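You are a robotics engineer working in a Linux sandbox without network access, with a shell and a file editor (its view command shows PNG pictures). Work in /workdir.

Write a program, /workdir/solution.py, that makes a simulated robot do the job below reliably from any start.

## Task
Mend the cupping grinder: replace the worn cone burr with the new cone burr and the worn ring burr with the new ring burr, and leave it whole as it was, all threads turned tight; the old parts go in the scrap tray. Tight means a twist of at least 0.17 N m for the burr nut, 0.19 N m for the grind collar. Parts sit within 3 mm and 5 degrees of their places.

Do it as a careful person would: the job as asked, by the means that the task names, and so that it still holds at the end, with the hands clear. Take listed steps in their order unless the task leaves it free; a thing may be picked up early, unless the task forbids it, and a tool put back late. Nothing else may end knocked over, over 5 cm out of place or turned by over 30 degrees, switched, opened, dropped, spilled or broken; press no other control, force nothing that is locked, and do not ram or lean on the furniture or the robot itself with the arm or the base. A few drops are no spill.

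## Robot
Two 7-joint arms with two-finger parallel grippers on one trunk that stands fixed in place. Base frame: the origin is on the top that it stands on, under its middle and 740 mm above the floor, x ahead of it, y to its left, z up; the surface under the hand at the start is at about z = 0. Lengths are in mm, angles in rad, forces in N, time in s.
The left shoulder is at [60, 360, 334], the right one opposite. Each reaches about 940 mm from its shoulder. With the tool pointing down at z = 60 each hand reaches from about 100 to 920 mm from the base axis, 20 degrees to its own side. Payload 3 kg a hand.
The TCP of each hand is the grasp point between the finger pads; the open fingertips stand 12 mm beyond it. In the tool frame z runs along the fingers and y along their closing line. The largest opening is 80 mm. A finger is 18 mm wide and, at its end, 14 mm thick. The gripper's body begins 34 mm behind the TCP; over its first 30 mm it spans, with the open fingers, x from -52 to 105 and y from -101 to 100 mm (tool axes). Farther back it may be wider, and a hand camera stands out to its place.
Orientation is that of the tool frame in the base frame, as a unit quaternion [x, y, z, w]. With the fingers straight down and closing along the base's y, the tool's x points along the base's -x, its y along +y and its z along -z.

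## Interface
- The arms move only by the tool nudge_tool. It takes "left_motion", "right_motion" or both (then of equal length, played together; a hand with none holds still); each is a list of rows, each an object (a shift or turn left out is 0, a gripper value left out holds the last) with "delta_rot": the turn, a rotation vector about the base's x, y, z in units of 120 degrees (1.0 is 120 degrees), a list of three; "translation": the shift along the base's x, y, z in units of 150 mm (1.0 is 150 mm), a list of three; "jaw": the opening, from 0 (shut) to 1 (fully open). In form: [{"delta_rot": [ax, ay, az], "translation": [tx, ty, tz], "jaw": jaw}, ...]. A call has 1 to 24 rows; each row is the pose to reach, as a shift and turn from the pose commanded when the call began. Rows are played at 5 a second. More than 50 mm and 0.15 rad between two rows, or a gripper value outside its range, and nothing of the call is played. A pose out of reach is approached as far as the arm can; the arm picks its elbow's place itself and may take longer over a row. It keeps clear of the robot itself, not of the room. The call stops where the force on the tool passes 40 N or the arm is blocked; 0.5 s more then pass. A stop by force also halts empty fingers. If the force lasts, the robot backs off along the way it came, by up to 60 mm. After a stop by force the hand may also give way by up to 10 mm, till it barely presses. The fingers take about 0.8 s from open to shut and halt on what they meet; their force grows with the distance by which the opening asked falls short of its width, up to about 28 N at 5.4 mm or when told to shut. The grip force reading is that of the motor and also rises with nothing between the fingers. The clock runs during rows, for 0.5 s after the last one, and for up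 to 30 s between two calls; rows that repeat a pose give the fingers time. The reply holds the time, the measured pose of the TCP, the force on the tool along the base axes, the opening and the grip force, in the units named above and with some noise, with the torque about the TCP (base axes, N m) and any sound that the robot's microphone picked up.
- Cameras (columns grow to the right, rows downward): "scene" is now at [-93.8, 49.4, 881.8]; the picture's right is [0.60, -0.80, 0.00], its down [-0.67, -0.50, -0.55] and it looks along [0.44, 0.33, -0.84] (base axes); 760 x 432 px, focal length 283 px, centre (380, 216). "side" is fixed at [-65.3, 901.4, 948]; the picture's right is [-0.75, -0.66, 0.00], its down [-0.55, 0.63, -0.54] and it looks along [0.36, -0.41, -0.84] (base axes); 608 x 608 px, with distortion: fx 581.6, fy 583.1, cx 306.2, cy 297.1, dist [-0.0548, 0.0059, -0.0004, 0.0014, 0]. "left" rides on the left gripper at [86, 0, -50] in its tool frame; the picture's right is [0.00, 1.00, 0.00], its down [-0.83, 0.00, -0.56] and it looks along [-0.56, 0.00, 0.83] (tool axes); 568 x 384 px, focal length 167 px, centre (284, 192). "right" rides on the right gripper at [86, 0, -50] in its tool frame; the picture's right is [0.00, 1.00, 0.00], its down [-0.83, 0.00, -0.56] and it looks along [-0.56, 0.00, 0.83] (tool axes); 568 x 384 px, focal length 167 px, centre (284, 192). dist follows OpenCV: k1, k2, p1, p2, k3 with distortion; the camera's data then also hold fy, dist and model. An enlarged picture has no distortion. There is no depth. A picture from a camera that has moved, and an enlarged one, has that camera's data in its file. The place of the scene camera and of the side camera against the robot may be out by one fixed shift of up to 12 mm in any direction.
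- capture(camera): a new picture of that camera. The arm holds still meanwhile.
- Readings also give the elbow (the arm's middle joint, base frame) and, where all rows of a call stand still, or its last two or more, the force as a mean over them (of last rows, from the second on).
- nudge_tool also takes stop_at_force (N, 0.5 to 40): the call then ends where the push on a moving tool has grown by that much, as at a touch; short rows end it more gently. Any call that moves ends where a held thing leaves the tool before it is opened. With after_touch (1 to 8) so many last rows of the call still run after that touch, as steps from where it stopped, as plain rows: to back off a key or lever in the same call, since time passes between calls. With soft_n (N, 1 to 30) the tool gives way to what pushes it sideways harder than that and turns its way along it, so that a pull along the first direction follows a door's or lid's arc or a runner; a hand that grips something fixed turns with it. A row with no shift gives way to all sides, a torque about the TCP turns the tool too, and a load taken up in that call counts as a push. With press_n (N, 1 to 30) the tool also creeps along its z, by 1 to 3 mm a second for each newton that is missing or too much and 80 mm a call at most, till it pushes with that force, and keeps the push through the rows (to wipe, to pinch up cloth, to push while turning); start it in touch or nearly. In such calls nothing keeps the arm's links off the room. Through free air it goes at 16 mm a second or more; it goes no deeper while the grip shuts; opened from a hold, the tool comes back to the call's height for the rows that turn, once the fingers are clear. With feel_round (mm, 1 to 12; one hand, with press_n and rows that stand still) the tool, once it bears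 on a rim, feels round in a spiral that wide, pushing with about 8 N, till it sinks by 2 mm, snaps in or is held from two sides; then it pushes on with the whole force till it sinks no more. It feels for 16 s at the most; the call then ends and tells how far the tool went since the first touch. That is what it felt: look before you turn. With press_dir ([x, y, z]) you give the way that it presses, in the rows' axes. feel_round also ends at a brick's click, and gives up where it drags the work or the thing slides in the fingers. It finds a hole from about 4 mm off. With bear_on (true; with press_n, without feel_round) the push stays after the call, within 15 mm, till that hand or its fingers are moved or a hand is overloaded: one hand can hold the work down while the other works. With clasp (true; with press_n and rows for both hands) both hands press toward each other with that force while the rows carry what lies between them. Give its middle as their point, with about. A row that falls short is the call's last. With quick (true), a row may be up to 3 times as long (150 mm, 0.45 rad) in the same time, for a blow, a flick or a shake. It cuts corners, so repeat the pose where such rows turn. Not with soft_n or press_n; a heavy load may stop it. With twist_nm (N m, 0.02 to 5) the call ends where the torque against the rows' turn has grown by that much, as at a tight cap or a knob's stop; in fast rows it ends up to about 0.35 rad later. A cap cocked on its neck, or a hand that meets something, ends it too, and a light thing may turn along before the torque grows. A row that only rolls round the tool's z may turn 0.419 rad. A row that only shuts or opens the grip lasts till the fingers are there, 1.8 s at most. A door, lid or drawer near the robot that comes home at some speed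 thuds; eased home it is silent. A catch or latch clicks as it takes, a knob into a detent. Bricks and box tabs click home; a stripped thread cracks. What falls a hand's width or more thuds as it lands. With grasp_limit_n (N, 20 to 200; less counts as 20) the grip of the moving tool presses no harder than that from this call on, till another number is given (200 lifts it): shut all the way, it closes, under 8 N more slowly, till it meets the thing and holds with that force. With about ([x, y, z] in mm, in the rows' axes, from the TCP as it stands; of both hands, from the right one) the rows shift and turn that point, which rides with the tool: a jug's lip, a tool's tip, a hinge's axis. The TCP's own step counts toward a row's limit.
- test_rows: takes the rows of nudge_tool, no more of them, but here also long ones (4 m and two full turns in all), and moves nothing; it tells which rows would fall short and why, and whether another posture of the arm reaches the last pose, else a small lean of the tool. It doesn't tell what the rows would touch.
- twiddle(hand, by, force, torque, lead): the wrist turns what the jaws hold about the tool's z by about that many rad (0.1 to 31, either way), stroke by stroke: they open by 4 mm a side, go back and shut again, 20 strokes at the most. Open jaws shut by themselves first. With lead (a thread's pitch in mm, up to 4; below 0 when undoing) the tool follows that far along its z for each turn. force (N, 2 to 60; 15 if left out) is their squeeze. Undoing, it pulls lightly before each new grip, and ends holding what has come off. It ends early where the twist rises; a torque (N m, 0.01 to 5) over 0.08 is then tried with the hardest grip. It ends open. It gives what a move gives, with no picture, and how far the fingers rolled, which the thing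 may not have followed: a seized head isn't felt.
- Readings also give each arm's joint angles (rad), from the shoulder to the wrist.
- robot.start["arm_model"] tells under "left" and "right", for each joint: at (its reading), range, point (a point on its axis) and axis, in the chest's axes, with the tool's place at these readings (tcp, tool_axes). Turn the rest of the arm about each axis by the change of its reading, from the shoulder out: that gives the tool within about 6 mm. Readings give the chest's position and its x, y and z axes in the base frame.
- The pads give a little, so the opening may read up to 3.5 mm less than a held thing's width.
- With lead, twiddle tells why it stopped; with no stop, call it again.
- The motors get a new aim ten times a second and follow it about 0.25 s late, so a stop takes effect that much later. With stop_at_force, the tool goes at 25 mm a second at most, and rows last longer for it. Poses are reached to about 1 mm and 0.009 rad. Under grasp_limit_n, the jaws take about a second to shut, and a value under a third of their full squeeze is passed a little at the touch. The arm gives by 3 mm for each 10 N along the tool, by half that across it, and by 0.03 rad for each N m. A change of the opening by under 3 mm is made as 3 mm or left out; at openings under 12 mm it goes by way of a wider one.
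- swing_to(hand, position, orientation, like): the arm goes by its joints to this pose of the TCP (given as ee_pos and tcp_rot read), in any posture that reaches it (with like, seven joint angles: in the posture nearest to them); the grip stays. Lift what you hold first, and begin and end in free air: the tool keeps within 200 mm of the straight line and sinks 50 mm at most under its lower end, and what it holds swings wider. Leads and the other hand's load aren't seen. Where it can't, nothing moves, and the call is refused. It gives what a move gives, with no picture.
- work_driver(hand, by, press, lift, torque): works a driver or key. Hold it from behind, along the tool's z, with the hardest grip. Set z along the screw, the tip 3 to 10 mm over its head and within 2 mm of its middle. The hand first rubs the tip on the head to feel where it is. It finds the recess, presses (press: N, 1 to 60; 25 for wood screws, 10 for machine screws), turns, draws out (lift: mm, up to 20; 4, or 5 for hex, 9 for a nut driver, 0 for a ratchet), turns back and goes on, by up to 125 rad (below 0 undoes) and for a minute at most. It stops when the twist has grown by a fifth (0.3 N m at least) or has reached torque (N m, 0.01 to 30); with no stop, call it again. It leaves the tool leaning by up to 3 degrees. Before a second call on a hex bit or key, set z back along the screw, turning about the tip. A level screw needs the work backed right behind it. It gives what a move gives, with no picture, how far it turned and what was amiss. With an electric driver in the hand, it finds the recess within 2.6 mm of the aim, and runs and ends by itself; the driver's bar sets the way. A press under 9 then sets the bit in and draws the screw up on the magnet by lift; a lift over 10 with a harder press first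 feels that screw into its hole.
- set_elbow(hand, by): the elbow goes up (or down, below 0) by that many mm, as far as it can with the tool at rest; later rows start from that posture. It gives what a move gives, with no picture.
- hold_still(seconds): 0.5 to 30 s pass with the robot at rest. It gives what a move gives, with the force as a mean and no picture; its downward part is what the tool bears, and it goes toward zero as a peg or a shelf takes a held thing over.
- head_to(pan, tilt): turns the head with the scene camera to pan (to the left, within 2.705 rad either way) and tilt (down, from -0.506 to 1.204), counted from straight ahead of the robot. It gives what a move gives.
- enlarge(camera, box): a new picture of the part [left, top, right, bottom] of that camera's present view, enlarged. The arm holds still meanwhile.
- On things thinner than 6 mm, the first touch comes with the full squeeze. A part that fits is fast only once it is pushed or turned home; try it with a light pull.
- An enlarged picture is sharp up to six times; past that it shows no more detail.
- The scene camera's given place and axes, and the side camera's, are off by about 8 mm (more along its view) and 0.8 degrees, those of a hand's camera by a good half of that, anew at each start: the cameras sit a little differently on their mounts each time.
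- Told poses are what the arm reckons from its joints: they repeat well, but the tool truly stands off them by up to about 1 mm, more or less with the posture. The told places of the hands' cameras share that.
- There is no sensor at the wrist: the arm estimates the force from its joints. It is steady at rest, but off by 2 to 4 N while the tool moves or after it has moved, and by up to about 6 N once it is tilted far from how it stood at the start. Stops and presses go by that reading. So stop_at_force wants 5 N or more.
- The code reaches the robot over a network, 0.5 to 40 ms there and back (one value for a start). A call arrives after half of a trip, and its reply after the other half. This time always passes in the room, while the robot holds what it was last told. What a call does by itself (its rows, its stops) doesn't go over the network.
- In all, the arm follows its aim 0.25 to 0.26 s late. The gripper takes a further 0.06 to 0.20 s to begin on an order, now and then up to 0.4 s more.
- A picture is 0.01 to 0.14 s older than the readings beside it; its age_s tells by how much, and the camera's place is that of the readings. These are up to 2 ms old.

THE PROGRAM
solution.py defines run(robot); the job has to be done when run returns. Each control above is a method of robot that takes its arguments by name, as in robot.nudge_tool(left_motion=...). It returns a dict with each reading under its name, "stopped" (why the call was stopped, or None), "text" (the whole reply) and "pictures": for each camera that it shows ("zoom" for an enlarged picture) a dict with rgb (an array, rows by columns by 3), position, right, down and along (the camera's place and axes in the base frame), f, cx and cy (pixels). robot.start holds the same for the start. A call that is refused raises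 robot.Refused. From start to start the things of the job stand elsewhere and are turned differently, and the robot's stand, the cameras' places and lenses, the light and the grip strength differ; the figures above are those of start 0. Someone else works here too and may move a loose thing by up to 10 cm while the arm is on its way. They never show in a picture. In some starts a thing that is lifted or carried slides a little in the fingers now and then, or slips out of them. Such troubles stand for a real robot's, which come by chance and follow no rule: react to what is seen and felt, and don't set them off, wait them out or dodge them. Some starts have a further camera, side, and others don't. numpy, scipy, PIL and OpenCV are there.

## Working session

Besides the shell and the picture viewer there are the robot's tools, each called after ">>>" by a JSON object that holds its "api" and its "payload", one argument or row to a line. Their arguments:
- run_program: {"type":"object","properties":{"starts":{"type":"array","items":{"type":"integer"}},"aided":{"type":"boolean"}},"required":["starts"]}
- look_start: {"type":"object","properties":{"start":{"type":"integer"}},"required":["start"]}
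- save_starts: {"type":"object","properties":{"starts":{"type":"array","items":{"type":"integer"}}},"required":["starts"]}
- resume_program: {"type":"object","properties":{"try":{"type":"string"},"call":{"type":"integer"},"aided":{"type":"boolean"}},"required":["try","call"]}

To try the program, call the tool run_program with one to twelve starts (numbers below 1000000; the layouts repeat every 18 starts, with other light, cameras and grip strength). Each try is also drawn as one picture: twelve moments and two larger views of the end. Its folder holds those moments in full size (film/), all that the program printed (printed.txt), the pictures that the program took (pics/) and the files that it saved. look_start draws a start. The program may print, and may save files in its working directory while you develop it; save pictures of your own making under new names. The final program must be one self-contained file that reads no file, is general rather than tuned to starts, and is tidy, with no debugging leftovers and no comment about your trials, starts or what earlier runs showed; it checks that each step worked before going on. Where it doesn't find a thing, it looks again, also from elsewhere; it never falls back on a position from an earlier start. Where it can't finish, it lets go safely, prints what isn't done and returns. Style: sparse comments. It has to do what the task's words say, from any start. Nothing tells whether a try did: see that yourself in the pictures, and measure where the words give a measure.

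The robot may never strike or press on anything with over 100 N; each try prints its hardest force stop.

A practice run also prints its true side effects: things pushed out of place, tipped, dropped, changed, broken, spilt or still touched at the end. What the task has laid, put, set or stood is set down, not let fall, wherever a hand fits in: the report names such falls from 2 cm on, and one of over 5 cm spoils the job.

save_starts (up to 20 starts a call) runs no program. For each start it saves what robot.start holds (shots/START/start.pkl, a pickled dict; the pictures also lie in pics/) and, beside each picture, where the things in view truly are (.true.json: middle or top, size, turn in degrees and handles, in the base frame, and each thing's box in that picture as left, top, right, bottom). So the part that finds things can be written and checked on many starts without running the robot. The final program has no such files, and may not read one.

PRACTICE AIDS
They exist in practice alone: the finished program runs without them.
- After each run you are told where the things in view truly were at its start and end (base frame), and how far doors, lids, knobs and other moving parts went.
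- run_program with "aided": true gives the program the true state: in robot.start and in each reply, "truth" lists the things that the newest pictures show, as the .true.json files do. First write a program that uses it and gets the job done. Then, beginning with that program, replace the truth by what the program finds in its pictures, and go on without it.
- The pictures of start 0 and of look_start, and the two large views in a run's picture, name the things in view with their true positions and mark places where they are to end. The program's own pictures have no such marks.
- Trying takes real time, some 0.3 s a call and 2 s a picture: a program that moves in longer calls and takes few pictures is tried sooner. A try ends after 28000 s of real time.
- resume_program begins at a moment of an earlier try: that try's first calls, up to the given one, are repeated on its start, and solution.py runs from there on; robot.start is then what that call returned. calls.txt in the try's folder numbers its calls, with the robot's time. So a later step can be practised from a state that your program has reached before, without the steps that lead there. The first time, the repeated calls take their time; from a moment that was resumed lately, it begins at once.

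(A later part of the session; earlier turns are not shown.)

```bash
cd /workdir/runs/029_start82; sed -n 1,125p log.txt | cut -c1-215
```

```text
search ['', '[269.7 -4.2 248.2]'] #272 real=663 cpu=1
  #273 t=438 l swing e=[0.2 -0.3 -0.1] dq=0.01 q=[1.51 -0.55 -0.06 2.53 -0.04 1.15 1.54] p=[110.4 -16.5 359.9] yaw=0.07 tilt=0.00 F=[0.5 -1.6 1.8] Tz=-0.11 o=21.0 g=0 m=0.50  
  V274 burr nut n=1706 half=18 s=0.00/0.3 got=None truth=[90.0 -5.0 7.0] yaw=169 tilt=180 err=
  V275 burr nut n=697 half=18 s=0.00/0.3 got=None truth=[90.0 -5.0 7.0] yaw=169 tilt=180 err=
  V276 burr nut n=395 half=18 s=0.00/0.3 got=None truth=[90.0 -5.0 7.0] yaw=169 tilt=180 err=
  V277 burr nut n=10 half=18 s=0.00/0.3 got=None truth=unlisted err=
  V278 burr nut n=80 half=18 s=0.00/0.3 got=None truth=[90.0 -5.0 7.0] yaw=169 tilt=180 err=
  #279 t=445 l swing e=[0.2 0.0 0.1] dq=0.01 q=[1.33 -0.14 -0.26 2.15 -0.03 1.13 1.21] p=[309.4 -85.5 360.1] yaw=0.12 tilt=0.00 F=[0.9 -0.5 -0.3] Tz=-0.07 o=21.0 g=0 m=0.87  
  #284 t=453 l swing e=[-0.2 0.4 0.0] dq=0.24 q=[1.15 -0.05 0.07 2.06 0.00 1.13 -1.67] p=[248.2 -143.6 360.0] yaw=-2.88 tilt=0.00 F=[0.5 -1.2 0.0] Tz=-0.03 o=21.0 g=0 m=0.98  
  V285 burr nut n=298 half=18 s=0.86/0.3 got=[91.1 -3.6 5.3] tilt=0 truth=[90.0 -5.0 7.0] yaw=169 tilt=180 err=[1.1 1.4 -1.7]
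  V286 burr nut n=34 half=18 s=0.89/0.6 got=[92.2 -4.1 7.0] tilt=0 truth=[90.0 -5.0 7.0] yaw=169 tilt=180 err=[2.2 0.9 -0.0]
confirm ['burr nut', ''] #286 real=705 cpu=11
  #287 t=455 l swing e=[0.5 0.4 0.1] dq=0.02 q=[1.09 -0.49 -0.02 2.49 -0.01 1.14 -1.96] p=[251.8 12.8 360.1] yaw=-3.03 tilt=0.01 F=[-0.2 -2.3 1.3] Tz=-0.07 o=21.0 g=0 m=0.55  
  V288 burr nut n=34 half=18 s=0.88/0.6 got=[91.9 -3.9 7.0] tilt=0 truth=[90.0 -5.0 7.0] yaw=169 tilt=180 err=[1.9 1.1 0.0]
install ['burr nut'] #288 real=708 cpu=11
take ['burr nut', ''] #288 real=708 cpu=11
  #289 t=463 l swing e=[-0.4 -0.1 -0.3] dq=0.03 q=[1.03 0.22 0.14 2.78 1.82 0.72 0.19] p=[118.2 22.6 50.8] yaw=0.78 tilt=0.80 F=[2.5 0.1 4.1] Tz=-0.03 o=21.0 g=0 m=0.25  
  V290 burr nut n=34 half=18 s=0.00/0.6 got=None truth=[90.0 -5.0 7.0] yaw=169 tilt=180 err=
search ['', '[91.9 -3.9 0.0]'] #290 real=723 cpu=17
  #291 t=468 l swing e=[0.4 0.1 0.4] dq=0.05 q=[1.25 -0.49 0.10 2.07 0.04 1.55 -1.41] p=[137.9 -32.4 520.4] yaw=-2.74 tilt=0.00 F=[-1.0 -1.3 0.0] Tz=-0.05 o=21.0 g=0 m=0.96  
  #292 t=469 l swing e=[0.4 0.3 -0.2] dq=0.00 q=[1.32 -0.63 0.05 2.60 0.03 1.18 -1.39] p=[129.2 11.9 359.8] yaw=-2.74 tilt=0.00 F=[1.9 -0.7 1.2] Tz=0.16 o=21.0 g=0 m=0.44  
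  V293 burr nut n=1092 half=18 s=0.82/0.3 got=[90.4 -4.8 4.7] tilt=0 truth=[90.0 -5.0 7.0] yaw=169 tilt=180 err=[0.4 0.2 -2.3]
  V294 burr nut n=34 half=18 s=0.93/0.6 got=[91.1 -4.7 7.1] tilt=0 truth=[90.0 -5.0 7.0] yaw=169 tilt=180 err=[1.1 0.3 0.1]
confirm ['burr nut', ''] #294 real=735 cpu=19
  #295 t=474 l swing e=[0.5 -0.1 -0.8] dq=0.01 q=[1.46 -0.50 -0.05 2.50 -0.03 1.15 -2.27] p=[125.7 -25.7 359.2] yaw=2.59 tilt=0.01 F=[0.8 1.0 -0.7] Tz=-0.10 o=21.0 g=0 m=0.54  
  V296 burr nut n=34 half=18 s=0.90/0.6 got=[92.2 -6.0 9.2] tilt=1 truth=[90.0 -5.0 7.0] yaw=169 tilt=180 err=[2.2 -1.0 2.2]
  #297 t=480 l swing e=[0.6 0.4 0.2] dq=0.00 q=[0.59 -0.44 -0.04 2.36 -0.02 1.23 -1.90] p=[416.1 143.2 392.9] yaw=-2.46 tilt=0.00 F=[-1.2 -2.5 0.4] Tz=0.06 o=21.0 g=0 m=0.68  
  #298 t=482 l swing e=[-0.1 1.1 0.3] dq=0.01 q=[-0.26 -0.38 -0.04 2.23 -0.02 1.29 -1.53] p=[480.2 492.0 425.4] yaw=-1.24 tilt=0.01 F=[1.5 -1.9 1.4] Tz=-0.04 o=21.0 g=0 m=0.81  
  #299 t=485 l swing e=[0.4 -0.1 -0.3] dq=0.05 q=[-1.08 -0.31 -0.06 2.09 -0.02 1.37 -1.16] p=[248.1 781.9 456.3] yaw=-0.02 tilt=0.01 F=[-0.5 0.9 1.3] Tz=0.07 o=21.0 g=0 m=0.95  
  #300 t=487 l swing e=[-0.1 -0.5 -0.2] dq=0.07 q=[-1.93 -0.25 -0.06 1.95 -0.01 1.44 -0.79] p=[-140.5 797.2 486.1] yaw=1.20 tilt=0.00 F=[-0.4 -0.9 1.1] Tz=0.11 o=21.0 g=0 m=0.93  
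  #301 t=490 r swing e=[0.2 0.1 -0.2] dq=0.04 q=[-1.11 -0.54 -0.03 2.20 -0.02 1.47 -0.42] p=[219.3 -713.8 485.7] yaw=-0.71 tilt=0.00 F=[-1.8 -2.2 0.7] Tz=-0.14 o=80.1 g=0 m=0.83  
  #302 t=492 r swing e=[-0.2 0.6 -0.5] dq=0.00 q=[-0.37 -0.52 0.06 2.16 0.03 1.50 -0.11] p=[434.5 -473.3 497.9] yaw=-0.21 tilt=0.00 F=[0.0 -2.1 -0.1] Tz=-0.06 o=80.1 g=0 m=0.87  
  #303 t=494 r swing e=[-0.7 0.3 -0.2] dq=0.01 q=[0.39 -0.51 0.13 2.12 0.06 1.53 0.22] p=[394.1 -149.4 509.7] yaw=0.28 tilt=0.00 F=[0.7 -0.3 1.0] Tz=-0.13 o=80.1 g=0 m=0.92  
  #304 t=496 r swing e=[-0.2 -0.2 0.2] dq=0.04 q=[1.13 -0.50 0.21 2.07 0.10 1.56 0.53] p=[120.8 35.0 520.2] yaw=0.78 tilt=0.00 F=[0.4 -0.5 0.7] Tz=-0.10 o=80.1 g=0 m=0.96  
  #305 t=498 r swing e=[-0.1 0.0 -0.5] dq=0.02 q=[1.17 0.49 0.10 2.24 0.33 1.17 0.24] p=[118.7 20.6 50.7] yaw=0.78 tilt=0.80 F=[1.0 1.7 0.1] Tz=0.07 o=80.1 g=0 m=0.79  
  V306 burr nut n=34 half=18 s=0.90/0.6 got=[89.7 -4.7 8.2] tilt=3 truth=[90.0 -5.0 7.0] yaw=169 tilt=180 err=[-0.3 0.3 1.2]
  #307 t=500 r n2 d=[0.0 0.0 0.0] rz=0.00 jaw=36 p=[118.6 20.6 50.6] yaw=0.79 tilt=0.80 F=[1.0 1.4 0.0] Tz=0.08 o=35.7 g=0 m=0.79  
  #308 t=500 r n1 d=[-16.2 -12.8 -19.5] rz=-0.00 p=[102.6 7.4 31.7] yaw=0.79 tilt=0.80 F=[2.6 1.8 -0.9] Tz=-0.01 o=35.7 g=0 m=0.75  
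  #309 t=502 r n6 d=[-11.2 -11.2 -15.3] rz=0.00 stop_=7 p=[90.9 -3.1 15.8] yaw=0.78 tilt=0.80 F=[2.1 1.4 -0.3] Tz=0.05 o=35.7 g=0 m=0.72  
  #310 t=503 r n2 d=[0.0 0.0 0.0] rz=0.00 jaw=0 p=[91.0 -3.0 16.0] yaw=0.78 tilt=0.80 F=[2.4 1.4 0.4] Tz=0.04 o=21.7 g=29 m=0.72  
  #311 t=504 r n5 d=[0.0 0.0 50.0] rz=0.00 p=[91.4 -3.4 60.3] yaw=0.78 tilt=0.80 F=[0.7 1.4 -1.3] Tz=0.17 o=0.0 g=22 m=0.68 STOP stopped in row 5 (right hand): the held thing left the tool; the commanded pose is now
  TROUBLE something slipped from the right hand
recover ['burr nut'] #311 real=780 cpu=24
  #312 t=506 r n2 d=[0.0 0.0 0.0] rz=0.00 jaw=21 p=[91.3 -3.7 59.9] yaw=0.78 tilt=0.80 F=[0.5 1.5 -1.1] Tz=0.14 o=21.0 g=0 m=0.68  
  #313 t=507 r n4 d=[25.4 25.3 34.8] rz=0.00 p=[116.2 21.9 94.8] yaw=0.78 tilt=0.80 F=[0.8 0.1 -2.1] Tz=0.06 o=21.0 g=0 m=0.77  
search ['', '[90.2 -4.6 44.3]'] #313 real=783 cpu=24
  #314 t=510 r swing e=[0.3 0.2 0.2] dq=0.00 q=[1.41 -0.62 -0.03 2.59 -0.02 1.18 -1.64] p=[130.2 -9.0 360.2] yaw=3.03 tilt=0.00 F=[-0.3 -1.6 -0.3] Tz=-0.14 o=21.0 g=0 m=0.45  
  V315 burr nut n=1033 half=18 s=0.74/0.3 got=[91.4 -4.5 6.8] tilt=0 truth=[90.0 -5.0 7.0] yaw=167 tilt=180 err=[1.4 0.5 -0.2]
  V316 burr nut n=34 half=18 s=0.83/0.6 got=[91.8 -4.4 8.9] tilt=1 truth=[90.0 -5.0 7.0] yaw=167 tilt=180 err=[1.8 0.6 1.9]
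confirm ['burr nut', ''] #316 real=793 cpu=27
  #317 t=514 r swing e=[0.3 -0.1 -0.1] dq=0.01 q=[1.13 -0.52 -0.07 2.52 -0.04 1.15 -1.93] p=[250.8 -25.1 359.9] yaw=3.02 tilt=0.00 F=[-0.6 0.1 0.3] Tz=0.06 o=21.0 g=0 m=0.52  
  V318 burr nut n=34 half=18 s=0.84/0.6 got=[91.7 -4.0 7.1] tilt=1 truth=[90.0 -5.0 7.0] yaw=167 tilt=180 err=[1.7 1.0 0.1]
install ['burr nut'] #318 real=796 cpu=27
take ['burr nut', ''] #318 real=796 cpu=27
  #319 t=522 r swing e=[-0.6 -0.1 -0.4] dq=0.04 q=[1.37 0.52 -0.03 2.17 0.24 1.24 0.13] p=[110.0 28.5 50.7] yaw=1.05 tilt=0.80 F=[1.6 1.2 0.0] Tz=-0.10 o=21.0 g=0 m=0.87  
  V320 burr nut n=34 half=18 s=0.82/0.6 got=[89.8 -4.6 8.2] tilt=0 truth=[90.0 -5.0 7.0] yaw=167 tilt=180 err=[-0.2 0.4 1.2]
  #321 t=524 r n2 d=[0.0 0.0 0.0] rz=0.00 jaw=36 p=[110.2 28.5 50.8] yaw=1.05 tilt=0.80 F=[1.6 1.1 0.0] Tz=-0.10 o=36.0 g=0 m=0.87  
  #322 t=525 r n1 d=[-12.0 -17.9 -19.5] rz=0.00 p=[98.3 10.5 31.6] yaw=1.05 tilt=0.80 F=[1.3 1.6 0.8] Tz=-0.12 o=36.0 g=0 m=0.81  
  #323 t=526 r n6 d=[-7.9 -13.7 -15.3] rz=0.00 stop_=7 p=[90.6 -3.3 16.5] yaw=1.05 tilt=0.80 F=[1.1 1.4 0.4] Tz=-0.07 o=36.0 g=0 m=0.77  
  #324 t=528 r n2 d=[0.0 0.0 0.0] rz=0.00 jaw=0 p=[90.6 -3.3 16.5] yaw=1.05 tilt=0.80 F=[1.0 1.4 0.5] Tz=-0.07 o=22.0 g=29 m=0.77  
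  #325 t=529 r n5 d=[0.0 0.0 50.0] rz=0.00 p=[91.1 -3.6 66.4] yaw=1.05 tilt=0.80 F=[-0.1 1.2 -1.6] Tz=0.02 o=22.0 g=29 m=0.73  
  V326 held burr nut s=0.87 moved=[0.5 0.0 -0.7] tilt=0.3 (was 0.1) err=[0.3 -0.2 -0.8] [90.0 -5.0 57.0] yaw=167 tilt=180 lug=90
lay_aside ['right', '', ''] #326 real=820 cpu=32
  #327 t=532 r swing e=[0.1 0.3 0.3] dq=0.03 q=[1.38 0.61 -0.02 1.99 -0.14 1.33 -0.12] p=[175.6 57.9 50.5] yaw=1.57 tilt=0.80 F=[-1.3 0.3 0.8] Tz=0.01 o=22.0 g=29 m=1.05  
  V328 held burr nut s=0.87 moved=[0.2 -0.4 -0.0] tilt=0.4 (was 0.3) err=[0.4 -0.0 -1.0] [176.0 56.0 41.0] yaw=-163 tilt=180 lug=120
set_down ['right', '[175.5 20.1 0.0]'] #328 real=827 cpu=34
  #329 t=533 r n2 d=[-0.4 -36.0 -9.7] rz=0.00 p=[175.4 21.6 40.3] yaw=1.57 tilt=0.80 F=[0.2 2.0 -0.2] Tz=-0.11 o=22.0 g=29 m=0.92  
  #330 t=535 r n6 d=[0.0 0.0 -21.0] rz=0.00 stop_=7 p=[175.6 21.4 19.3] yaw=1.57 tilt=0.80 F=[0.3 1.7 0.7] Tz=-0.03 o=22.0 g=29 m=0.93  
  #331 t=536 r n6 d=[0.0 0.0 -12.0] rz=0.00 stop_=7 p=[175.5 21.5 16.7] yaw=1.57 tilt=0.81 F=[0.0 2.3 1.8] Tz=0.00 o=22.0 g=29 m=0.94 TOUCH 
  #332 t=537 r n2 d=[0.0 0.0 0.0] rz=0.00 jaw=31 p=[175.5 21.5 16.6] yaw=1.57 tilt=0.81 F=[0.1 2.2 1.3] Tz=0.00 o=31.1 g=0 m=0.94  
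  #333 t=539 r n4 d=[0.0 36.0 34.7] rz=0.00 p=[175.1 57.2 51.6] yaw=1.57 tilt=0.81 F=[-0.7 1.1 -1.2] Tz=-0.12 o=31.1 g=0 m=1.04  
  V334 burr nut n=34 half=18 s=0.92/0.6 got=[175.7 20.0 8.0] tilt=0 truth=[176.0 19.0 7.0] yaw=-163 tilt=180 err=[-0.3 1.0 1.0]
take ['burr nut', ''] #334 real=837 cpu=34
  #335 t=541 r swing e=[-0.2 -0.3 0.0] dq=0.04 q=[1.04 0.10 0.21 2.47 -0.29 0.60 -0.59] p=[217.0 86.9 153.2] yaw=2.08 tilt=0.14 F=[-0.5 -1.1 1.4] Tz=-0.03 o=31.1 g=0 m=0.57  
  #336 t=542 r swing e=[-0.1 -0.3 0.2] dq=0.02 q=[0.79 0.23 0.40 2.71 -0.38 0.24 -0.81] p=[175.5 19.7 63.7] yaw=2.36 tilt=0.00 F=[0.4 -1.0 1.0] Tz=0.00 o=31.1 g=0 m=0.33  
  V337 burr nut n=34 half=18 s=0.85/0.6 got=[175.3 19.3 6.7] tilt=1 truth=[176.0 19.0 7.0] yaw=-163 tilt=180 err=[-0.7 0.3 -0.3]
  #338 t=544 r n2 d=[0.0 0.0 0.0] rz=0.00 jaw=36 p=[175.4 19.6 63.5] yaw=2.36 tilt=0.00 F=[0.5 -0.5 1.4] Tz=0.00 o=36.0 g=0 m=0.33  
  #339 t=545 r n1 d=[-0.2 -0.6 -28.0] rz=-0.00 p=[175.7 19.2 35.6] yaw=2.36 tilt=0.00 F=[-0.3 -1.3 0.4] Tz=-0.17 o=36.0 g=0 m=0.36  
  #340 t=546 r n6 d=[0.0 0.0 -22.0] rz=0.00 stop_=7 p=[175.6 19.4 13.8] yaw=2.36 tilt=0.00 F=[0.3 -0.1 0.9] Tz=0.04 o=36.0 g=0 m=0.39  
  #341 t=548 r n2 d=[0.0 0.0 0.0] rz=0.00 jaw=0 p=[175.6 19.4 13.8] yaw=2.36 tilt=0.00 F=[0.5 -0.1 0.7] Tz=0.03 o=22.0 g=29 m=0.39  
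  #342 t=549 r n5 d=[0.0 0.0 50.0] rz=0.00 p=[175.7 19.0 63.2] yaw=2.36 tilt=0.00 F=[-0.7 -1.7 -0.6] Tz=0.01 o=22.0 g=29 m=0.33  
  V343 held burr nut s=0.94 moved=[-1.1 -0.2 -0.2] tilt=0.0 (was 0.0) err=[-1.5 0.0 -0.6] [176.0 19.0 56.0] yaw=-164 tilt=180 lug=90
insert ['right', ''] #343 real=854 cpu=35
  #344 t=551 r swing e=[-0.3 -0.1 -0.2] dq=0.01 q=[0.66 -0.20 0.33 2.57 -0.11 0.54 -0.21] p=[334.1 33.8 259.2] yaw=1.27 tilt=0.26 F=[-0.6 -2.1 0.5] Tz=-0.12 o=22.0 g=29 m=0.47  
  #345 t=552 r swing e=[-0.2 0.1 -0.8] dq=0.03 q=[0.59 -0.04 0.30 2.49 0.02 0.69 0.09] p=[354.8 -0.0 199.8] yaw=0.79 tilt=0.00 F=[0.1 -0.7 0.6] Tz=-0.15 o=22.0 g=29 m=0.54  
  V346 held burr nut s=0.94 moved=[-0.1 0.5 -0.1] tilt=0.1 (was 0.2) err=[-1.2 0.5 -0.4] [355.0 0.0 193.0] yaw=106 tilt=180 lug=0
  #347 t=555 r n9 d=[0.0 0.0 0.0] rz=3.43 p=[355.0 0.1 199.9] yaw=-2.07 tilt=0.00 F=[0.1 -1.0 -0.1] Tz=-0.17 o=22.0 g=28 m=0.31  
  #348 t=556 r n1 d=[1.3 2.1 -20.1] rz=0.00 p=[356.1 1.6 180.5] yaw=-2.06 tilt=0.00 F=[0.6 -1.0 0.8] Tz=-0.03 o=22.0 g=29 m=0.31  
  #349 t=557 r n10 d=[0.0 -0.0 -19.0] rz=0.00 stop_=7 p=[356.3 1.7 175.8] yaw=-2.06 tilt=0.00 F=[0.9 -0.9 1.5] Tz=-0.09 o=22.0 g=29 m=0.31 TOUCH 
screw_on ['right', 'burr nut', '[356.1 0.6 151.0]'] #349 real=876 cpu=36
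  #350 t=560 r n13 d=[-1.1 -0.4 -1.0] rz=-5.11 p=[355.7 1.3 175.3] yaw=-0.87 tilt=0.00 F=[-0.2 -1.5 1.3] Tz=0.01 o=22.0 g=29 m=0.32  
  #351 t=562 r n2 d=[0.0 0.0 0.0] rz=0.00 jaw=36 p=[355.5 1.3 174.4] yaw=-0.89 tilt=0.00 F=[-0.5 -0.9 1.1] Tz=-0.07 o=36.0 g=0 m=0.30  
  #352 t=565 r n13 d=[0.0 0.0 0.0] rz=5.11 p=[355.3 1.7 174.4] yaw=-2.06 tilt=0.00 F=[0.2 0.0 0.6] Tz=-0.14 o=36.0 g=0 m=0.32  
  #353 t=566 r n1 d=[0.9 -0.6 -3.7] rz=0.00 p=[356.2 1.1 171.3] yaw=-2.06 tilt=0.01 F=[-0.1 -0.2 1.5] Tz=-0.16 o=36.0 g=0 m=0.34  
  #354 t=567 r n2 d=[0.0 0.0 0.0] rz=0.00 jaw=0 p=[356.2 1.1 171.3] yaw=-2.06 tilt=0.01 F=[-0.2 -0.3 1.9] Tz=-0.16 o=21.7 g=29 m=0.34  
  #355 t=570 r n13 d=[0.0 0.0 -1.0] rz=-5.09 p=[355.7 1.3 171.2] yaw=-0.87 tilt=0.01 F=[-4.0 -1.6 4.1] Tz=-0.16 o=21.3 g=29 m=0.30  
  #356 t=571 r n2 d=[0.0 0.0 0.0] rz=0.00 jaw=36 p=[355.7 1.3 171.2] yaw=-0.87 tilt=0.00 F=[-0.4 -0.8 0.5] Tz=-0.13 o=35.3 g=0 m=0.30  
  #357 t=574 r n13 d=[0.0 0.0 0.0] rz=5.12 p=[356.1 0.6 169.8] yaw=-2.02 tilt=0.00 F=[0.1 -0.4 1.2] Tz=-0.08 o=35.3 g=0 m=0.29  
  #358 t=575 r n1 d=[0.0 0.0 -0.0] rz=0.01 p=[356.1 0.6 169.8] yaw=-2.02 tilt=0.00 F=[0.5 -0.5 1.5] Tz=-0.08 o=35.3 g=0 m=0.29  
  #359 t=576 r n2 d=[0.0 0.0 0.0] rz=0.00 jaw=0 p=[356.1 0.6 169.8] yaw=-2.02 tilt=0.00 F=[0.6 -0.6 1.4] Tz=-0.09 o=22.0 g=29 m=0.29  
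  #360 t=580 r n13 d=[0.0 0.0 -1.0] rz=-5.13 p=[356.3 0.7 169.7] yaw=-0.88 tilt=0.01 F=[0.0 -1.7 3.4] Tz=-0.14 o=22.0 g=29 m=0.29  
  #361 t=581 r n2 d=[0.0 0.0 0.0] rz=0.00 jaw=36 p=[356.1 0.7 168.5] yaw=-0.87 tilt=0.01 F=[-0.3 0.0 1.2] Tz=-0.19 o=36.0 g=0 m=0.29  
  #362 t=584 r n13 d=[0.0 0.0 0.0] rz=5.13 p=[356.0 1.3 169.2] yaw=-2.02 tilt=0.00 F=[-1.1 -0.5 1.2] Tz=-0.18 o=36.0 g=0 m=0.30  
  #363 t=585 r n1 d=[0.0 0.0 0.0] rz=0.00 p=[355.9 1.3 169.1] yaw=-2.03 tilt=0.00 F=[-1.2 -0.6 1.4] Tz=-0.20 o=36.0 g=0 m=0.30  
  #364 t=586 r n2 d=[0.0 0.0 0.0] rz=0.00 jaw=0 p=[355.9 1.3 169.0] yaw=-2.03 tilt=0.00 F=[-1.2 -0.7 1.5] Tz=-0.21 o=22.0 g=29 m=0.30  
  #365 t=589 r n13 d=[0.0 0.0 -1.0] rz=-5.12 p=[355.8 1.0 168.9] yaw=-0.86 tilt=0.01 F=[-1.3 -1.9 6.0] Tz=-0.08 o=22.0 g=29 m=0.31  
  #366 t=591 r n2 d=[0.0 0.0 0.0] rz=0.00 jaw=36 p=[355.8 1.0 168.8] yaw=-0.86 tilt=0.01 F=[0.5 0.0 2.1] Tz=-0.10 o=36.0 g=0 m=0.31  
  #367 t=594 r n13 d=[0.0 0.0 0.0] rz=5.11 p=[356.0 1.4 167.5] yaw=-2.03 tilt=0.01 F=[-1.2 -1.3 0.3] Tz=-0.07 o=36.0 g=0 m=0.32  
  #368 t=594 r n1 d=[0.0 0.0 0.0] rz=0.00 p=[356.1 1.5 168.3] yaw=-2.03 tilt=0.01 F=[-0.9 -1.4 0.3] Tz=-0.17 o=36.0 g=0 m=0.32  
  #369 t=596 r n2 d=[0.0 0.0 0.0] rz=0.00 jaw=0 p=[356.1 1.4 168.3] yaw=-2.03 tilt=0.01 F=[-0.8 -1.4 0.6] Tz=-0.16 o=21.7 g=29 m=0.32  
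  #370 t=599 r n13 d=[0.0 0.0 -1.0] rz=-5.10 p=[355.9 1.1 167.8] yaw=-0.85 tilt=0.00 F=[-0.9 -2.4 2.7] Tz=0.17 o=21.7 g=29 m=0.32  
  #371 t=600 r n2 d=[0.0 0.0 0.0] rz=0.00 jaw=36 p=[355.7 1.1 167.7] yaw=-0.85 tilt=0.00 F=[-0.2 -1.4 1.2] Tz=0.17 o=35.7 g=0 m=0.32  
  #372 t=603 r n13 d=[0.0 0.0 0.0] rz=5.11 p=[355.7 1.5 167.8] yaw=-2.01 tilt=0.01 F=[-0.2 -0.9 0.5] Tz=-0.20 o=35.7 g=0 m=0.31  
  #373 t=604 r n1 d=[0.0 0.0 0.0] rz=0.01 p=[355.9 1.3 167.3] yaw=-2.01 tilt=0.01 F=[-0.4 -1.1 1.1] Tz=-0.04 o=35.7 g=0 m=0.31  
  #374 t=605 r n2 d=[0.0 0.0 0.0] rz=0.00 jaw=0 p=[355.9 1.3 167.4] yaw=-2.01 tilt=0.01 F=[-0.2 -1.1 1.3] Tz=-0.07 o=21.7 g=30 m=0.30  
  #375 t=608 r n13 d=[0.0 0.0 -1.0] rz=-5.12 p=[356.0 0.7 166.5] yaw=-0.85 tilt=0.00 F=[-0.6 -1.6 1.8] Tz=0.13 o=21.7 g=29 m=0.32  
  #376 t=610 r n2 d=[0.0 0.0 0.0] rz=0.00 jaw=36 p=[356.0 0.7 166.5] yaw=-0.85 tilt=0.00 F=[-0.5 -1.5 1.7] Tz=0.12 o=35.7 g=0 m=0.32  
  #377 t=613 r n13 d=[0.0 0.0 0.0] rz=5.10 p=[356.0 0.5 166.4] yaw=-2.02 tilt=0.00 F=[-0.4 -0.9 0.8] Tz=-0.03 o=35.7 g=0 m=0.31  
  #378 t=613 r n1 d=[0.0 0.0 -0.0] rz=0.01 p=[356.0 0.6 165.8] yaw=-2.02 tilt=0.00 F=[-0.7 -0.7 0.5] Tz=-0.09 o=35.7 g=0 m=0.31  
  #379 t=615 r n2 d=[0.0 0.0 0.0] rz=0.00 jaw=0 p=[356.0 0.6 165.7] yaw=-2.02 tilt=0.00 F=[-0.8 -0.7 0.6] Tz=-0.08 o=22.0 g=29 m=0.31  
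  #380 t=617 r n11 d=[0.0 0.0 -0.9] rz=-4.51 p=[356.1 0.6 165.5] yaw=-0.25 tilt=0.00 F=[-0.5 -3.8 0.3] Tz=-0.13 o=22.0 g=29 m=0.53  
  #381 t=618 r n2 d=[0.0 0.0 0.0] rz=0.00 jaw=36 p=[356.1 0.6 165.4] yaw=-0.24 tilt=0.00 F=[-0.3 -0.9 0.0] Tz=-0.09 o=36.0 g=0 m=0.53  
  #382 t=621 r n11 d=[0.0 0.0 0.0] rz=4.50 p=[356.2 1.0 164.5] yaw=-2.01 tilt=0.00 F=[1.2 -0.6 1.4] Tz=-0.11 o=36.0 g=0 m=0.31  
  #383 t=622 r n1 d=[0.0 0.0 0.0] rz=0.01 p=[356.4 1.3 165.2] yaw=-2.01 tilt=0.00 F=[0.7 -0.2 0.8] Tz=-0.12 o=36.0 g=0 m=0.31  
  #384 t=623 r n2 d=[0.0 0.0 0.0] rz=0.00 jaw=0 p=[356.4 1.2 165.1] yaw=-2.01 tilt=0.00 F=[0.5 -0.4 0.8] Tz=-0.11 o=22.0 g=29 m=0.31  
```

```bash
cd /workdir/runs/029_start82; grep -n -E "^[a-z]|  V|TROUBLE|TOUCH|STOP" log.txt | sed -n 52,140p | cut -c1-200; awk '/^tighten_nut/{c++} c==1' log.txt | head -42 | cut -c1-170
```

```text
282:  V535 burr nut n=1 half=18 s=0.78/0.4 got=[355.9 1.4 158.4] tilt=1 truth=[356.0 1.0 158.0] yaw=14 tilt=180 err=[-0.1 0.4 0.4]
288:unscrew ['right', 'burr nut', '[356.0 1.4 151.0]'] #540 real=1226 cpu=41
292:  V544 held burr nut s=0.96 moved=[-1.0 -0.2 -0.4] tilt=0.1 (was 0.1) err=[0.0 -0.8 -0.7] [356.0 0.0 194.0] yaw=-55 tilt=180 lug=-155
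293:insert ['right', ''] #544 real=1240 cpu=42
295:  V546 held burr nut s=0.95 moved=[-0.9 0.2 0.2] tilt=0.3 (was 0.2) err=[-0.9 -0.3 -0.6] [356.0 0.0 193.0] yaw=-163 tilt=180 lug=97
298:  #549 t=812 r n10 d=[0.0 0.0 -19.0] rz=0.00 stop_=7 p=[357.7 2.4 175.3] yaw=-2.07 tilt=0.00 F=[0.8 0.1 2.6] Tz=-0.06 o=22.0 g=29 m=0.32 TOUCH 
299:screw_on ['right', 'burr nut', '[356.1 0.6 151.0]'] #549 real=1258 cpu=42
305:  TROUBLE the burr nut is not between the fingers
306:recover ['burr nut'] #554 real=1273 cpu=42
309:search_grinder ['burr nut', ''] #556 real=1275 cpu=42
312:  V560 burr nut n=805 half=24 s=0.00/0.45 got=None truth=[424.0 262.0 7.0] yaw=-95 tilt=180 err=
315:search ['', '[356.1 0.6 151.0]'] #564 real=1306 cpu=51
317:  V566 burr nut n=1487 half=18 s=0.00/0.3 got=None truth=[424.0 262.0 7.0] yaw=-95 tilt=180 err=
318:  V570 burr nut n=718 half=18 s=0.74/0.3 got=[426.1 263.1 8.9] tilt=0 truth=[424.0 262.0 7.0] yaw=-95 tilt=180 err=[2.1 1.1 1.9]
319:  V571 burr nut n=34 half=18 s=0.82/0.6 got=[426.2 262.3 10.8] tilt=1 truth=[424.0 262.0 7.0] yaw=-95 tilt=180 err=[2.2 0.3 3.8]
320:confirm ['burr nut', ''] #571 real=1329 cpu=60
322:  V573 burr nut n=34 half=18 s=0.80/0.6 got=[426.7 262.4 10.6] tilt=0 truth=[424.0 262.0 7.0] yaw=-95 tilt=180 err=[2.7 0.4 3.6]
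323:install ['burr nut'] #573 real=1333 cpu=60
324:take ['burr nut', ''] #573 real=1333 cpu=60
326:  V575 burr nut n=34 half=18 s=0.90/0.6 got=[424.0 263.2 7.4] tilt=0 truth=[424.0 262.0 7.0] yaw=-95 tilt=180 err=[-0.0 1.2 0.4]
328:  V577 burr nut n=34 half=18 s=0.91/0.6 got=[424.0 263.3 7.3] tilt=1 truth=[424.0 262.0 7.0] yaw=-95 tilt=180 err=[0.0 1.3 0.3]
334:  V583 held burr nut s=0.98 moved=[0.4 -0.1 -0.4] tilt=0.2 (was 0.1) err=[-0.2 0.1 -0.3] [424.0 263.0 57.0] yaw=-95 tilt=180 lug=90
335:insert ['right', ''] #583 real=1353 cpu=62
338:  V586 held burr nut s=0.93 moved=[-0.6 0.7 0.2] tilt=0.1 (was 0.2) err=[-1.1 0.4 -0.5] [356.0 0.0 193.0] yaw=-156 tilt=180 lug=30
341:  #589 t=880 r n10 d=[0.0 0.0 -19.0] rz=0.00 stop_=7 p=[355.7 1.2 175.1] yaw=-2.05 tilt=0.01 F=[1.1 -0.7 1.6] Tz=0.00 o=22.0 g=29 m=0.32 TOUCH 
342:screw_on ['right', 'burr nut', '[356.1 0.6 151.0]'] #589 real=1373 cpu=63
378:tighten_nut ['right', '[356.1 0.6 151.0]'] #624 real=1476 cpu=63
522:  TROUBLE the burr nut does not get tight
523:recover ['burr nut'] #767 real=1733 cpu=63
526:search_grinder ['burr nut', ''] #769 real=1736 cpu=63
528:  V771 burr nut n=805 half=24 s=0.73/0.45 got=[356.2 1.1 158.2] tilt=0 truth=[356.0 0.0 158.0] yaw=121 tilt=180 err=[0.2 1.1 0.2]
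530:  V773 burr nut n=805 half=24 s=0.75/0.45 got=[355.9 1.6 157.7] tilt=0 truth=[356.0 0.0 158.0] yaw=121 tilt=180 err=[-0.1 1.6 -0.3]
531:install ['burr nut'] #773 real=1751 cpu=68
532:take ['burr nut', ''] #773 real=1751 cpu=68
534:  V775 burr nut n=1 half=18 s=0.77/0.4 got=[356.2 1.6 158.3] tilt=1 truth=[356.0 0.0 158.0] yaw=121 tilt=180 err=[0.2 1.6 0.3]
540:unscrew ['right', 'burr nut', '[356.2 1.5 151.0]'] #780 real=1761 cpu=68
543:  #783 t=1124 r n3 d=[0.0 0.0 30.6] rz=0.00 p=[356.3 1.6 200.3] yaw=-2.04 tilt=0.00 F=[-1.3 -0.1 -0.8] Tz=-0.08 o=0.0 g=23 m=0.27 STOP stopped in row 3 (right hand): the held thing left the tool; 
544:  TROUBLE something slipped from the right hand
545:recover ['burr nut'] #783 real=1770 cpu=68
548:search_grinder ['burr nut', ''] #785 real=1772 cpu=68
550:  V787 burr nut n=805 half=24 s=0.73/0.45 got=[356.2 0.6 158.2] tilt=0 truth=[356.0 0.0 158.0] yaw=63 tilt=180 err=[0.2 0.6 0.2]
552:  V789 burr nut n=805 half=24 s=0.73/0.45 got=[355.5 1.4 157.4] tilt=1 truth=[356.0 0.0 158.0] yaw=63 tilt=180 err=[-0.5 1.4 -0.6]
553:install ['burr nut'] #789 real=1786 cpu=72
554:take ['burr nut', ''] #789 real=1786 cpu=72
556:  V791 burr nut n=1 half=18 s=0.75/0.4 got=[356.1 0.8 158.2] tilt=0 truth=[356.0 0.0 158.0] yaw=63 tilt=180 err=[0.1 0.8 0.2]
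562:unscrew ['right', 'burr nut', '[356.1 0.8 151.0]'] #796 real=1795 cpu=73
566:  V800 held burr nut s=0.96 moved=[0.2 0.0 -0.5] tilt=0.2 (was 0.2) err=[-0.0 -0.6 -0.9] [357.0 1.0 195.0] yaw=-2 tilt=180 lug=-156
567:insert ['right', ''] #800 real=1804 cpu=73
569:  V802 held burr nut s=0.93 moved=[-1.6 0.0 -0.0] tilt=0.3 (was 0.2) err=[-1.2 0.1 -0.6] [356.0 1.0 193.0] yaw=-139 tilt=180 lug=66
572:  #805 t=1164 r n10 d=[0.0 0.0 -19.0] rz=0.00 stop_=7 p=[356.5 2.7 175.5] yaw=-2.05 tilt=0.00 F=[0.2 -0.2 1.0] Tz=0.05 o=22.0 g=29 m=0.30 TOUCH 
573:screw_on ['right', 'burr nut', '[356.1 0.6 151.0]'] #805 real=1817 cpu=74
609:tighten_nut ['right', '[356.1 0.6 151.0]'] #840 real=1890 cpu=74
753:  TROUBLE the burr nut does not get tight
754:recover ['burr nut'] #983 real=2134 cpu=74
757:search_grinder ['burr nut', ''] #985 real=2136 cpu=74
759:  V987 burr nut n=805 half=24 s=0.77/0.45 got=[356.5 0.6 158.1] tilt=0 truth=[356.0 0.0 158.0] yaw=77 tilt=180 err=[0.5 0.6 0.1]
761:  V989 burr nut n=805 half=24 s=0.71/0.45 got=[355.9 1.5 157.4] tilt=1 truth=[356.0 0.0 158.0] yaw=77 tilt=180 err=[-0.1 1.5 -0.6]
762:install ['burr nut'] #989 real=2152 cpu=79
763:take ['burr nut', ''] #989 real=2152 cpu=79
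765:  V991 burr nut n=1 half=18 s=0.77/0.4 got=[356.2 0.8 158.7] tilt=0 truth=[356.0 0.0 158.0] yaw=77 tilt=180 err=[0.2 0.8 0.7]
771:unscrew ['right', 'burr nut', '[356.2 0.8 151.0]'] #996 real=2162 cpu=79
775:  V1000 held burr nut s=0.95 moved=[0.1 -0.2 -0.6] tilt=0.1 (was 0.2) err=[0.4 -0.0 -0.7] [356.0 0.0 195.0] yaw=10 tilt=180 lug=-156
776:insert ['right', ''] #1000 real=2173 cpu=80
778:  V1002 held burr nut s=0.97 moved=[-1.2 0.0 0.3] tilt=0.4 (was 0.1) err=[-1.2 0.4 -0.5] [356.0 1.0 193.0] yaw=-121 tilt=180 lug=82
781:  #1005 t=1415 r n10 d=[0.0 0.0 -19.0] rz=0.00 stop_=7 p=[356.6 2.1 175.2] yaw=-2.06 tilt=0.01 F=[0.2 -0.5 1.0] Tz=-0.01 o=22.0 g=29 m=0.31 TOUCH 
782:screw_on ['right', 'burr nut', '[356.1 0.6 151.0]'] #1005 real=2192 cpu=80
818:tighten_nut ['right', '[356.1 0.6 151.0]'] #1040 real=2295 cpu=80
962:  TROUBLE the burr nut does not get tight
tighten_nut ['right', '[356.1 0.6 151.0]'] #384 real=958 cpu=36
  #385 t=624 r n1 d=[0.0 0.0 0.0] rz=-0.13 p=[356.5 1.1 165.0] yaw=-2.14 tilt=0.00 F=[1.0 0.5 0.2] Tz=-0.19 o=22.0 g=29 m=0.43  
  #386 t=624 r n1 d=[0.0 0.0 0.0] rz=-0.13 p=[356.7 1.0 165.0] yaw=-2.27 tilt=0.00 F=[-0.7 0.4 0.3] Tz=-0.06 o=22.0 g=29 m=0.53  
  #387 t=625 r n1 d=[0.0 0.0 0.0] rz=-0.13 p=[356.0 1.2 165.1] yaw=-2.40 tilt=0.00 F=[0.8 -0.7 0.8] Tz=-0.12 o=22.0 g=29 m=0.53  
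  #388 t=626 r n1 d=[0.0 0.0 0.0] rz=-0.13 p=[356.0 1.1 165.1] yaw=-2.53 tilt=0.00 F=[0.9 -1.8 1.0] Tz=-0.12 o=22.0 g=29 m=0.53  
  #389 t=627 r n1 d=[0.0 0.0 0.0] rz=-0.13 p=[355.9 1.1 165.1] yaw=-2.66 tilt=0.00 F=[0.5 -1.8 1.2] Tz=-0.07 o=22.0 g=29 m=0.53  
  #390 t=627 r n1 d=[0.0 0.0 0.0] rz=-0.13 p=[356.0 1.1 165.1] yaw=-2.79 tilt=0.00 F=[0.4 -1.8 0.7] Tz=-0.10 o=22.0 g=29 m=0.53  
  #391 t=628 r n1 d=[0.0 0.0 0.0] rz=-0.13 p=[356.1 0.9 165.1] yaw=-2.92 tilt=0.00 F=[0.3 -0.9 0.8] Tz=-0.04 o=22.0 g=29 m=0.53  
  #392 t=629 r n1 d=[0.0 0.0 0.0] rz=-0.13 p=[356.2 0.5 165.2] yaw=-3.05 tilt=0.00 F=[0.3 -0.5 0.8] Tz=-0.13 o=22.0 g=29 m=0.53  
  #393 t=631 r n9 d=[0.0 0.0 -0.5] rz=-2.50 p=[355.9 0.1 165.2] yaw=0.72 tilt=0.01 F=[-2.0 -4.2 1.4] Tz=-0.15 o=22.0 g=30 m=0.53  
  #394 t=632 r n2 d=[0.0 0.0 0.0] rz=0.00 jaw=36 p=[356.4 1.0 165.2] yaw=0.72 tilt=0.01 F=[0.2 -0.9 0.7] Tz=-0.14 o=36.0 g=0 m=0.53  
  #395 t=634 r n9 d=[0.0 0.0 0.0] rz=3.52 p=[356.1 1.3 165.3] yaw=-2.03 tilt=0.00 F=[-0.4 -0.7 0.3] Tz=-0.05 o=36.0 g=0 m=0.32  
  #396 t=635 r n1 d=[0.0 0.0 -0.1] rz=0.01 p=[356.3 0.9 164.4] yaw=-2.03 tilt=0.00 F=[-0.2 0.0 0.6] Tz=-0.19 o=36.0 g=0 m=0.32  
  #397 t=636 r n2 d=[0.0 0.0 0.0] rz=0.00 jaw=0 p=[356.2 0.9 164.3] yaw=-2.03 tilt=0.00 F=[-0.2 -0.1 0.5] Tz=-0.20 o=22.0 g=29 m=0.32  
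  #398 t=637 r n1 d=[0.0 0.0 0.0] rz=-0.13 p=[356.1 1.0 164.3] yaw=-2.16 tilt=0.00 F=[-0.1 -0.9 0.8] Tz=-0.04 o=22.0 g=29 m=0.45  
  #399 t=638 r n1 d=[0.0 0.0 0.0] rz=-0.13 p=[356.2 1.0 164.3] yaw=-2.29 tilt=0.00 F=[0.3 -0.5 0.5] Tz=-0.14 o=22.0 g=29 m=0.53  
  #400 t=638 r n1 d=[0.0 0.0 0.0] rz=-0.13 p=[356.3 0.8 164.3] yaw=-2.42 tilt=0.00 F=[0.7 -1.0 0.3] Tz=-0.10 o=22.0 g=29 m=0.53  
  #401 t=639 r n1 d=[0.0 0.0 0.0] rz=-0.13 p=[356.4 0.7 164.3] yaw=-2.55 tilt=0.00 F=[0.2 -0.3 0.6] Tz=-0.13 o=22.0 g=29 m=0.53  
  #402 t=640 r n1 d=[0.0 0.0 0.0] rz=-0.13 p=[356.4 0.7 164.3] yaw=-2.68 tilt=0.00 F=[-0.1 -0.6 0.2] Tz=-0.20 o=22.0 g=30 m=0.53  
  #403 t=640 r n1 d=[0.0 0.0 0.0] rz=-0.13 p=[356.2 0.8 164.3] yaw=-2.81 tilt=0.00 F=[0.1 -1.0 0.6] Tz=-0.08 o=22.0 g=29 m=0.53  
  #404 t=641 r n1 d=[0.0 0.0 0.0] rz=-0.13 p=[356.2 0.7 164.3] yaw=-2.93 tilt=0.00 F=[-0.7 -2.1 0.3] Tz=-0.04 o=22.0 g=29 m=0.53  
  #405 t=642 r n1 d=[0.0 0.0 0.0] rz=-0.13 p=[356.3 0.6 164.3] yaw=-3.07 tilt=0.00 F=[-0.8 -0.6 0.5] Tz=-0.12 o=22.0 g=29 m=0.53  
  #406 t=644 r n9 d=[0.0 0.0 -0.5] rz=-2.50 p=[355.9 0.2 164.4] yaw=0.71 tilt=0.00 F=[-1.5 -4.2 1.9] Tz=-0.06 o=22.0 g=29 m=0.53  
  #407 t=646 r n2 d=[0.0 0.0 0.0] rz=0.00 jaw=36 p=[355.8 0.1 164.4] yaw=0.71 tilt=0.00 F=[0.1 -0.8 1.7] Tz=-0.15 o=36.0 g=0 m=0.53  
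  #408 t=648 r n9 d=[0.0 0.0 0.0] rz=3.55 p=[356.1 0.9 163.9] yaw=-2.01 tilt=0.00 F=[0.3 -0.5 0.3] Tz=-0.18 o=36.0 g=0 m=0.31  
  #409 t=649 r n1 d=[0.0 0.0 0.5] rz=0.01 p=[356.0 1.1 164.9] yaw=-2.01 tilt=0.00 F=[0.1 -0.5 0.1] Tz=-0.12 o=36.0 g=0 m=0.31  
  #410 t=650 r n2 d=[0.0 0.0 0.0] rz=0.00 jaw=0 p=[356.0 1.1 164.8] yaw=-2.01 tilt=0.00 F=[0.0 -0.5 0.3] Tz=-0.13 o=22.0 g=29 m=0.31  
  #411 t=651 r n1 d=[0.0 0.0 0.0] rz=-0.13 p=[356.0 1.1 164.9] yaw=-2.14 tilt=0.01 F=[0.4 0.1 0.1] Tz=-0.08 o=22.0 g=29 m=0.43  
  #412 t=651 r n1 d=[0.0 0.0 0.0] rz=-0.13 p=[355.9 1.1 164.9] yaw=-2.27 tilt=0.01 F=[0.0 0.5 0.1] Tz=-0.07 o=22.0 g=29 m=0.53  
  #413 t=652 r n1 d=[0.0 0.0 0.0] rz=-0.13 p=[355.9 1.1 164.9] yaw=-2.41 tilt=0.01 F=[-0.1 -0.5 0.1] Tz=-0.23 o=22.0 g=29 m=0.53  
  #414 t=653 r n1 d=[0.0 0.0 0.0] rz=-0.13 p=[356.1 1.0 164.9] yaw=-2.53 tilt=0.01 F=[0.3 -0.3 0.4] Tz=-0.03 o=22.0 g=29 m=0.53  
  #415 t=654 r n1 d=[0.0 0.0 0.0] rz=-0.13 p=[356.2 0.8 164.8] yaw=-2.66 tilt=0.01 F=[0.4 0.2 0.7] Tz=-0.16 o=22.0 g=29 m=0.53  
  #416 t=654 r n1 d=[0.0 0.0 0.0] rz=-0.13 p=[356.3 0.7 164.8] yaw=-2.79 tilt=0.01 F=[-0.1 -1.1 0.3] Tz=-0.05 o=22.0 g=29 m=0.53  
  #417 t=655 r n1 d=[0.0 0.0 0.0] rz=-0.13 p=[355.7 0.9 164.8] yaw=-2.92 tilt=0.01 F=[1.9 -2.8 0.5] Tz=0.03 o=22.0 g=29 m=0.53  
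  #418 t=656 r n1 d=[0.0 0.0 0.0] rz=-0.13 p=[355.8 0.8 164.8] yaw=-3.06 tilt=0.01 F=[2.1 -1.4 0.8] Tz=-0.06 o=22.0 g=29 m=0.53  
  #419 t=658 r n9 d=[0.0 0.0 -0.5] rz=-2.50 p=[355.7 0.3 164.9] yaw=0.73 tilt=0.00 F=[-2.1 -5.1 4.3] Tz=-0.10 o=22.0 g=29 m=0.53  
  #420 t=660 r n2 d=[0.0 0.0 0.0] rz=0.00 jaw=36 p=[355.5 0.3 164.8] yaw=0.72 tilt=0.00 F=[0.0 -0.2 0.7] Tz=-0.07 o=36.0 g=0 m=0.53  
  #421 t=662 r n9 d=[0.0 0.0 0.0] rz=3.53 p=[356.7 1.0 163.7] yaw=-2.02 tilt=0.01 F=[-0.3 -0.6 -0.2] Tz=-0.04 o=36.0 g=0 m=0.31  
  #422 t=663 r n1 d=[0.0 0.0 0.5] rz=0.01 p=[355.7 1.4 164.6] yaw=-2.01 tilt=0.01 F=[0.0 -0.1 0.4] Tz=-0.10 o=36.0 g=0 m=0.31  
  #423 t=664 r n2 d=[0.0 0.0 0.0] rz=0.00 jaw=0 p=[355.7 1.3 164.4] yaw=-2.01 tilt=0.01 F=[0.0 -0.1 0.3] Tz=-0.10 o=22.4 g=29 m=0.31  
  #424 t=665 r n1 d=[0.0 0.0 0.0] rz=-0.13 p=[355.9 1.2 164.4] yaw=-2.14 tilt=0.01 F=[-0.1 -0.8 1.0] Tz=0.06 o=22.4 g=29 m=0.44  
  #425 t=665 r n1 d=[0.0 0.0 0.0] rz=-0.13 p=[355.9 1.2 164.4] yaw=-2.28 tilt=0.01 F=[1.0 0.0 1.6] Tz=0.03 o=22.4 g=29 m=0.53  
```

```bash
cd /workdir/runs; for d in 028_start7[2-9] 028_start8[3489]; do echo $d; awk '/^install \[.burr nut/{c++} c==1' $d/log.txt | grep -B1 -m1 "^screw_on" | head -1 | cut -c1-160; done
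```

```text
028_start72
  #315 t=494 l n10 d=[0.0 0.0 -19.0] rz=0.00 stop_=7 p=[356.2 399.9 172.7] yaw=2.25 tilt=0.00 F=[0.4 -1.6 0.7] Tz=0.09 o=22.1 g=29 m=0.04 TOUCH 
028_start73
  #283 t=432 r n10 d=[0.0 0.0 -19.0] rz=0.00 stop_=7 p=[305.4 50.2 172.2] yaw=-1.92 tilt=0.01 F=[-0.4 -0.3 0.5] Tz=-0.20 o=21.6 g=41 m=0.36 TOUCH 
028_start74
  #307 t=479 r n10 d=[0.0 0.0 -19.0] rz=0.00 stop_=7 p=[305.7 48.5 172.7] yaw=-1.91 tilt=0.00 F=[2.1 -0.1 1.0] Tz=0.05 o=21.8 g=35 m=0.29 TOUCH 
028_start75
  #296 t=450 r n10 d=[0.0 0.0 -19.0] rz=0.00 stop_=7 p=[306.9 49.8 172.6] yaw=-1.90 tilt=0.01 F=[1.4 -0.6 1.4] Tz=0.00 o=22.5 g=23 m=0.29 TOUCH 
028_start77
  #290 t=456 r n10 d=[0.0 0.0 -19.0] rz=0.00 stop_=7 p=[358.1 103.5 175.0] yaw=-1.94 tilt=0.01 F=[-0.8 1.5 0.7] Tz=0.20 o=21.9 g=24 m=0.40 TOUCH 
028_start79
  #277 t=416 l n10 d=[0.0 0.0 -19.0] rz=0.00 stop_=7 p=[355.9 100.1 172.4] yaw=1.06 tilt=0.01 F=[-1.5 2.2 -4.8] Tz=0.22 o=21.8 g=30 m=0.30 TOUCH 
028_start83
  #297 t=464 r n10 d=[0.0 0.0 -19.0] rz=0.00 stop_=7 p=[356.6 200.9 171.9] yaw=-1.82 tilt=0.00 F=[0.0 -0.6 -0.8] Tz=0.00 o=21.8 g=44 m=0.62 TOUCH 
028_start84
  #297 t=471 l n10 d=[0.0 0.0 -19.0] rz=0.00 stop_=7 p=[355.8 -0.3 172.2] yaw=0.89 tilt=0.00 F=[1.1 1.2 3.2] Tz=0.12 o=21.8 g=43 m=0.32 TOUCH 
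028_start88
  #325 t=518 r n10 d=[0.0 0.0 -19.0] rz=0.00 stop_=7 p=[306.2 351.0 171.6] yaw=-1.53 tilt=0.01 F=[1.0 -0.3 -5.2] Tz=-0.04 o=21.7 g=37 m=0.51 TOUCH 
028_start89
  #293 t=441 r n10 d=[0.0 0.0 -19.0] rz=0.00 stop_=7 p=[305.7 150.4 172.6] yaw=-1.82 tilt=0.00 F=[-0.3 -0.3 0.7] Tz=0.04 o=22.4 g=24 m=0.44 TOUCH 
```

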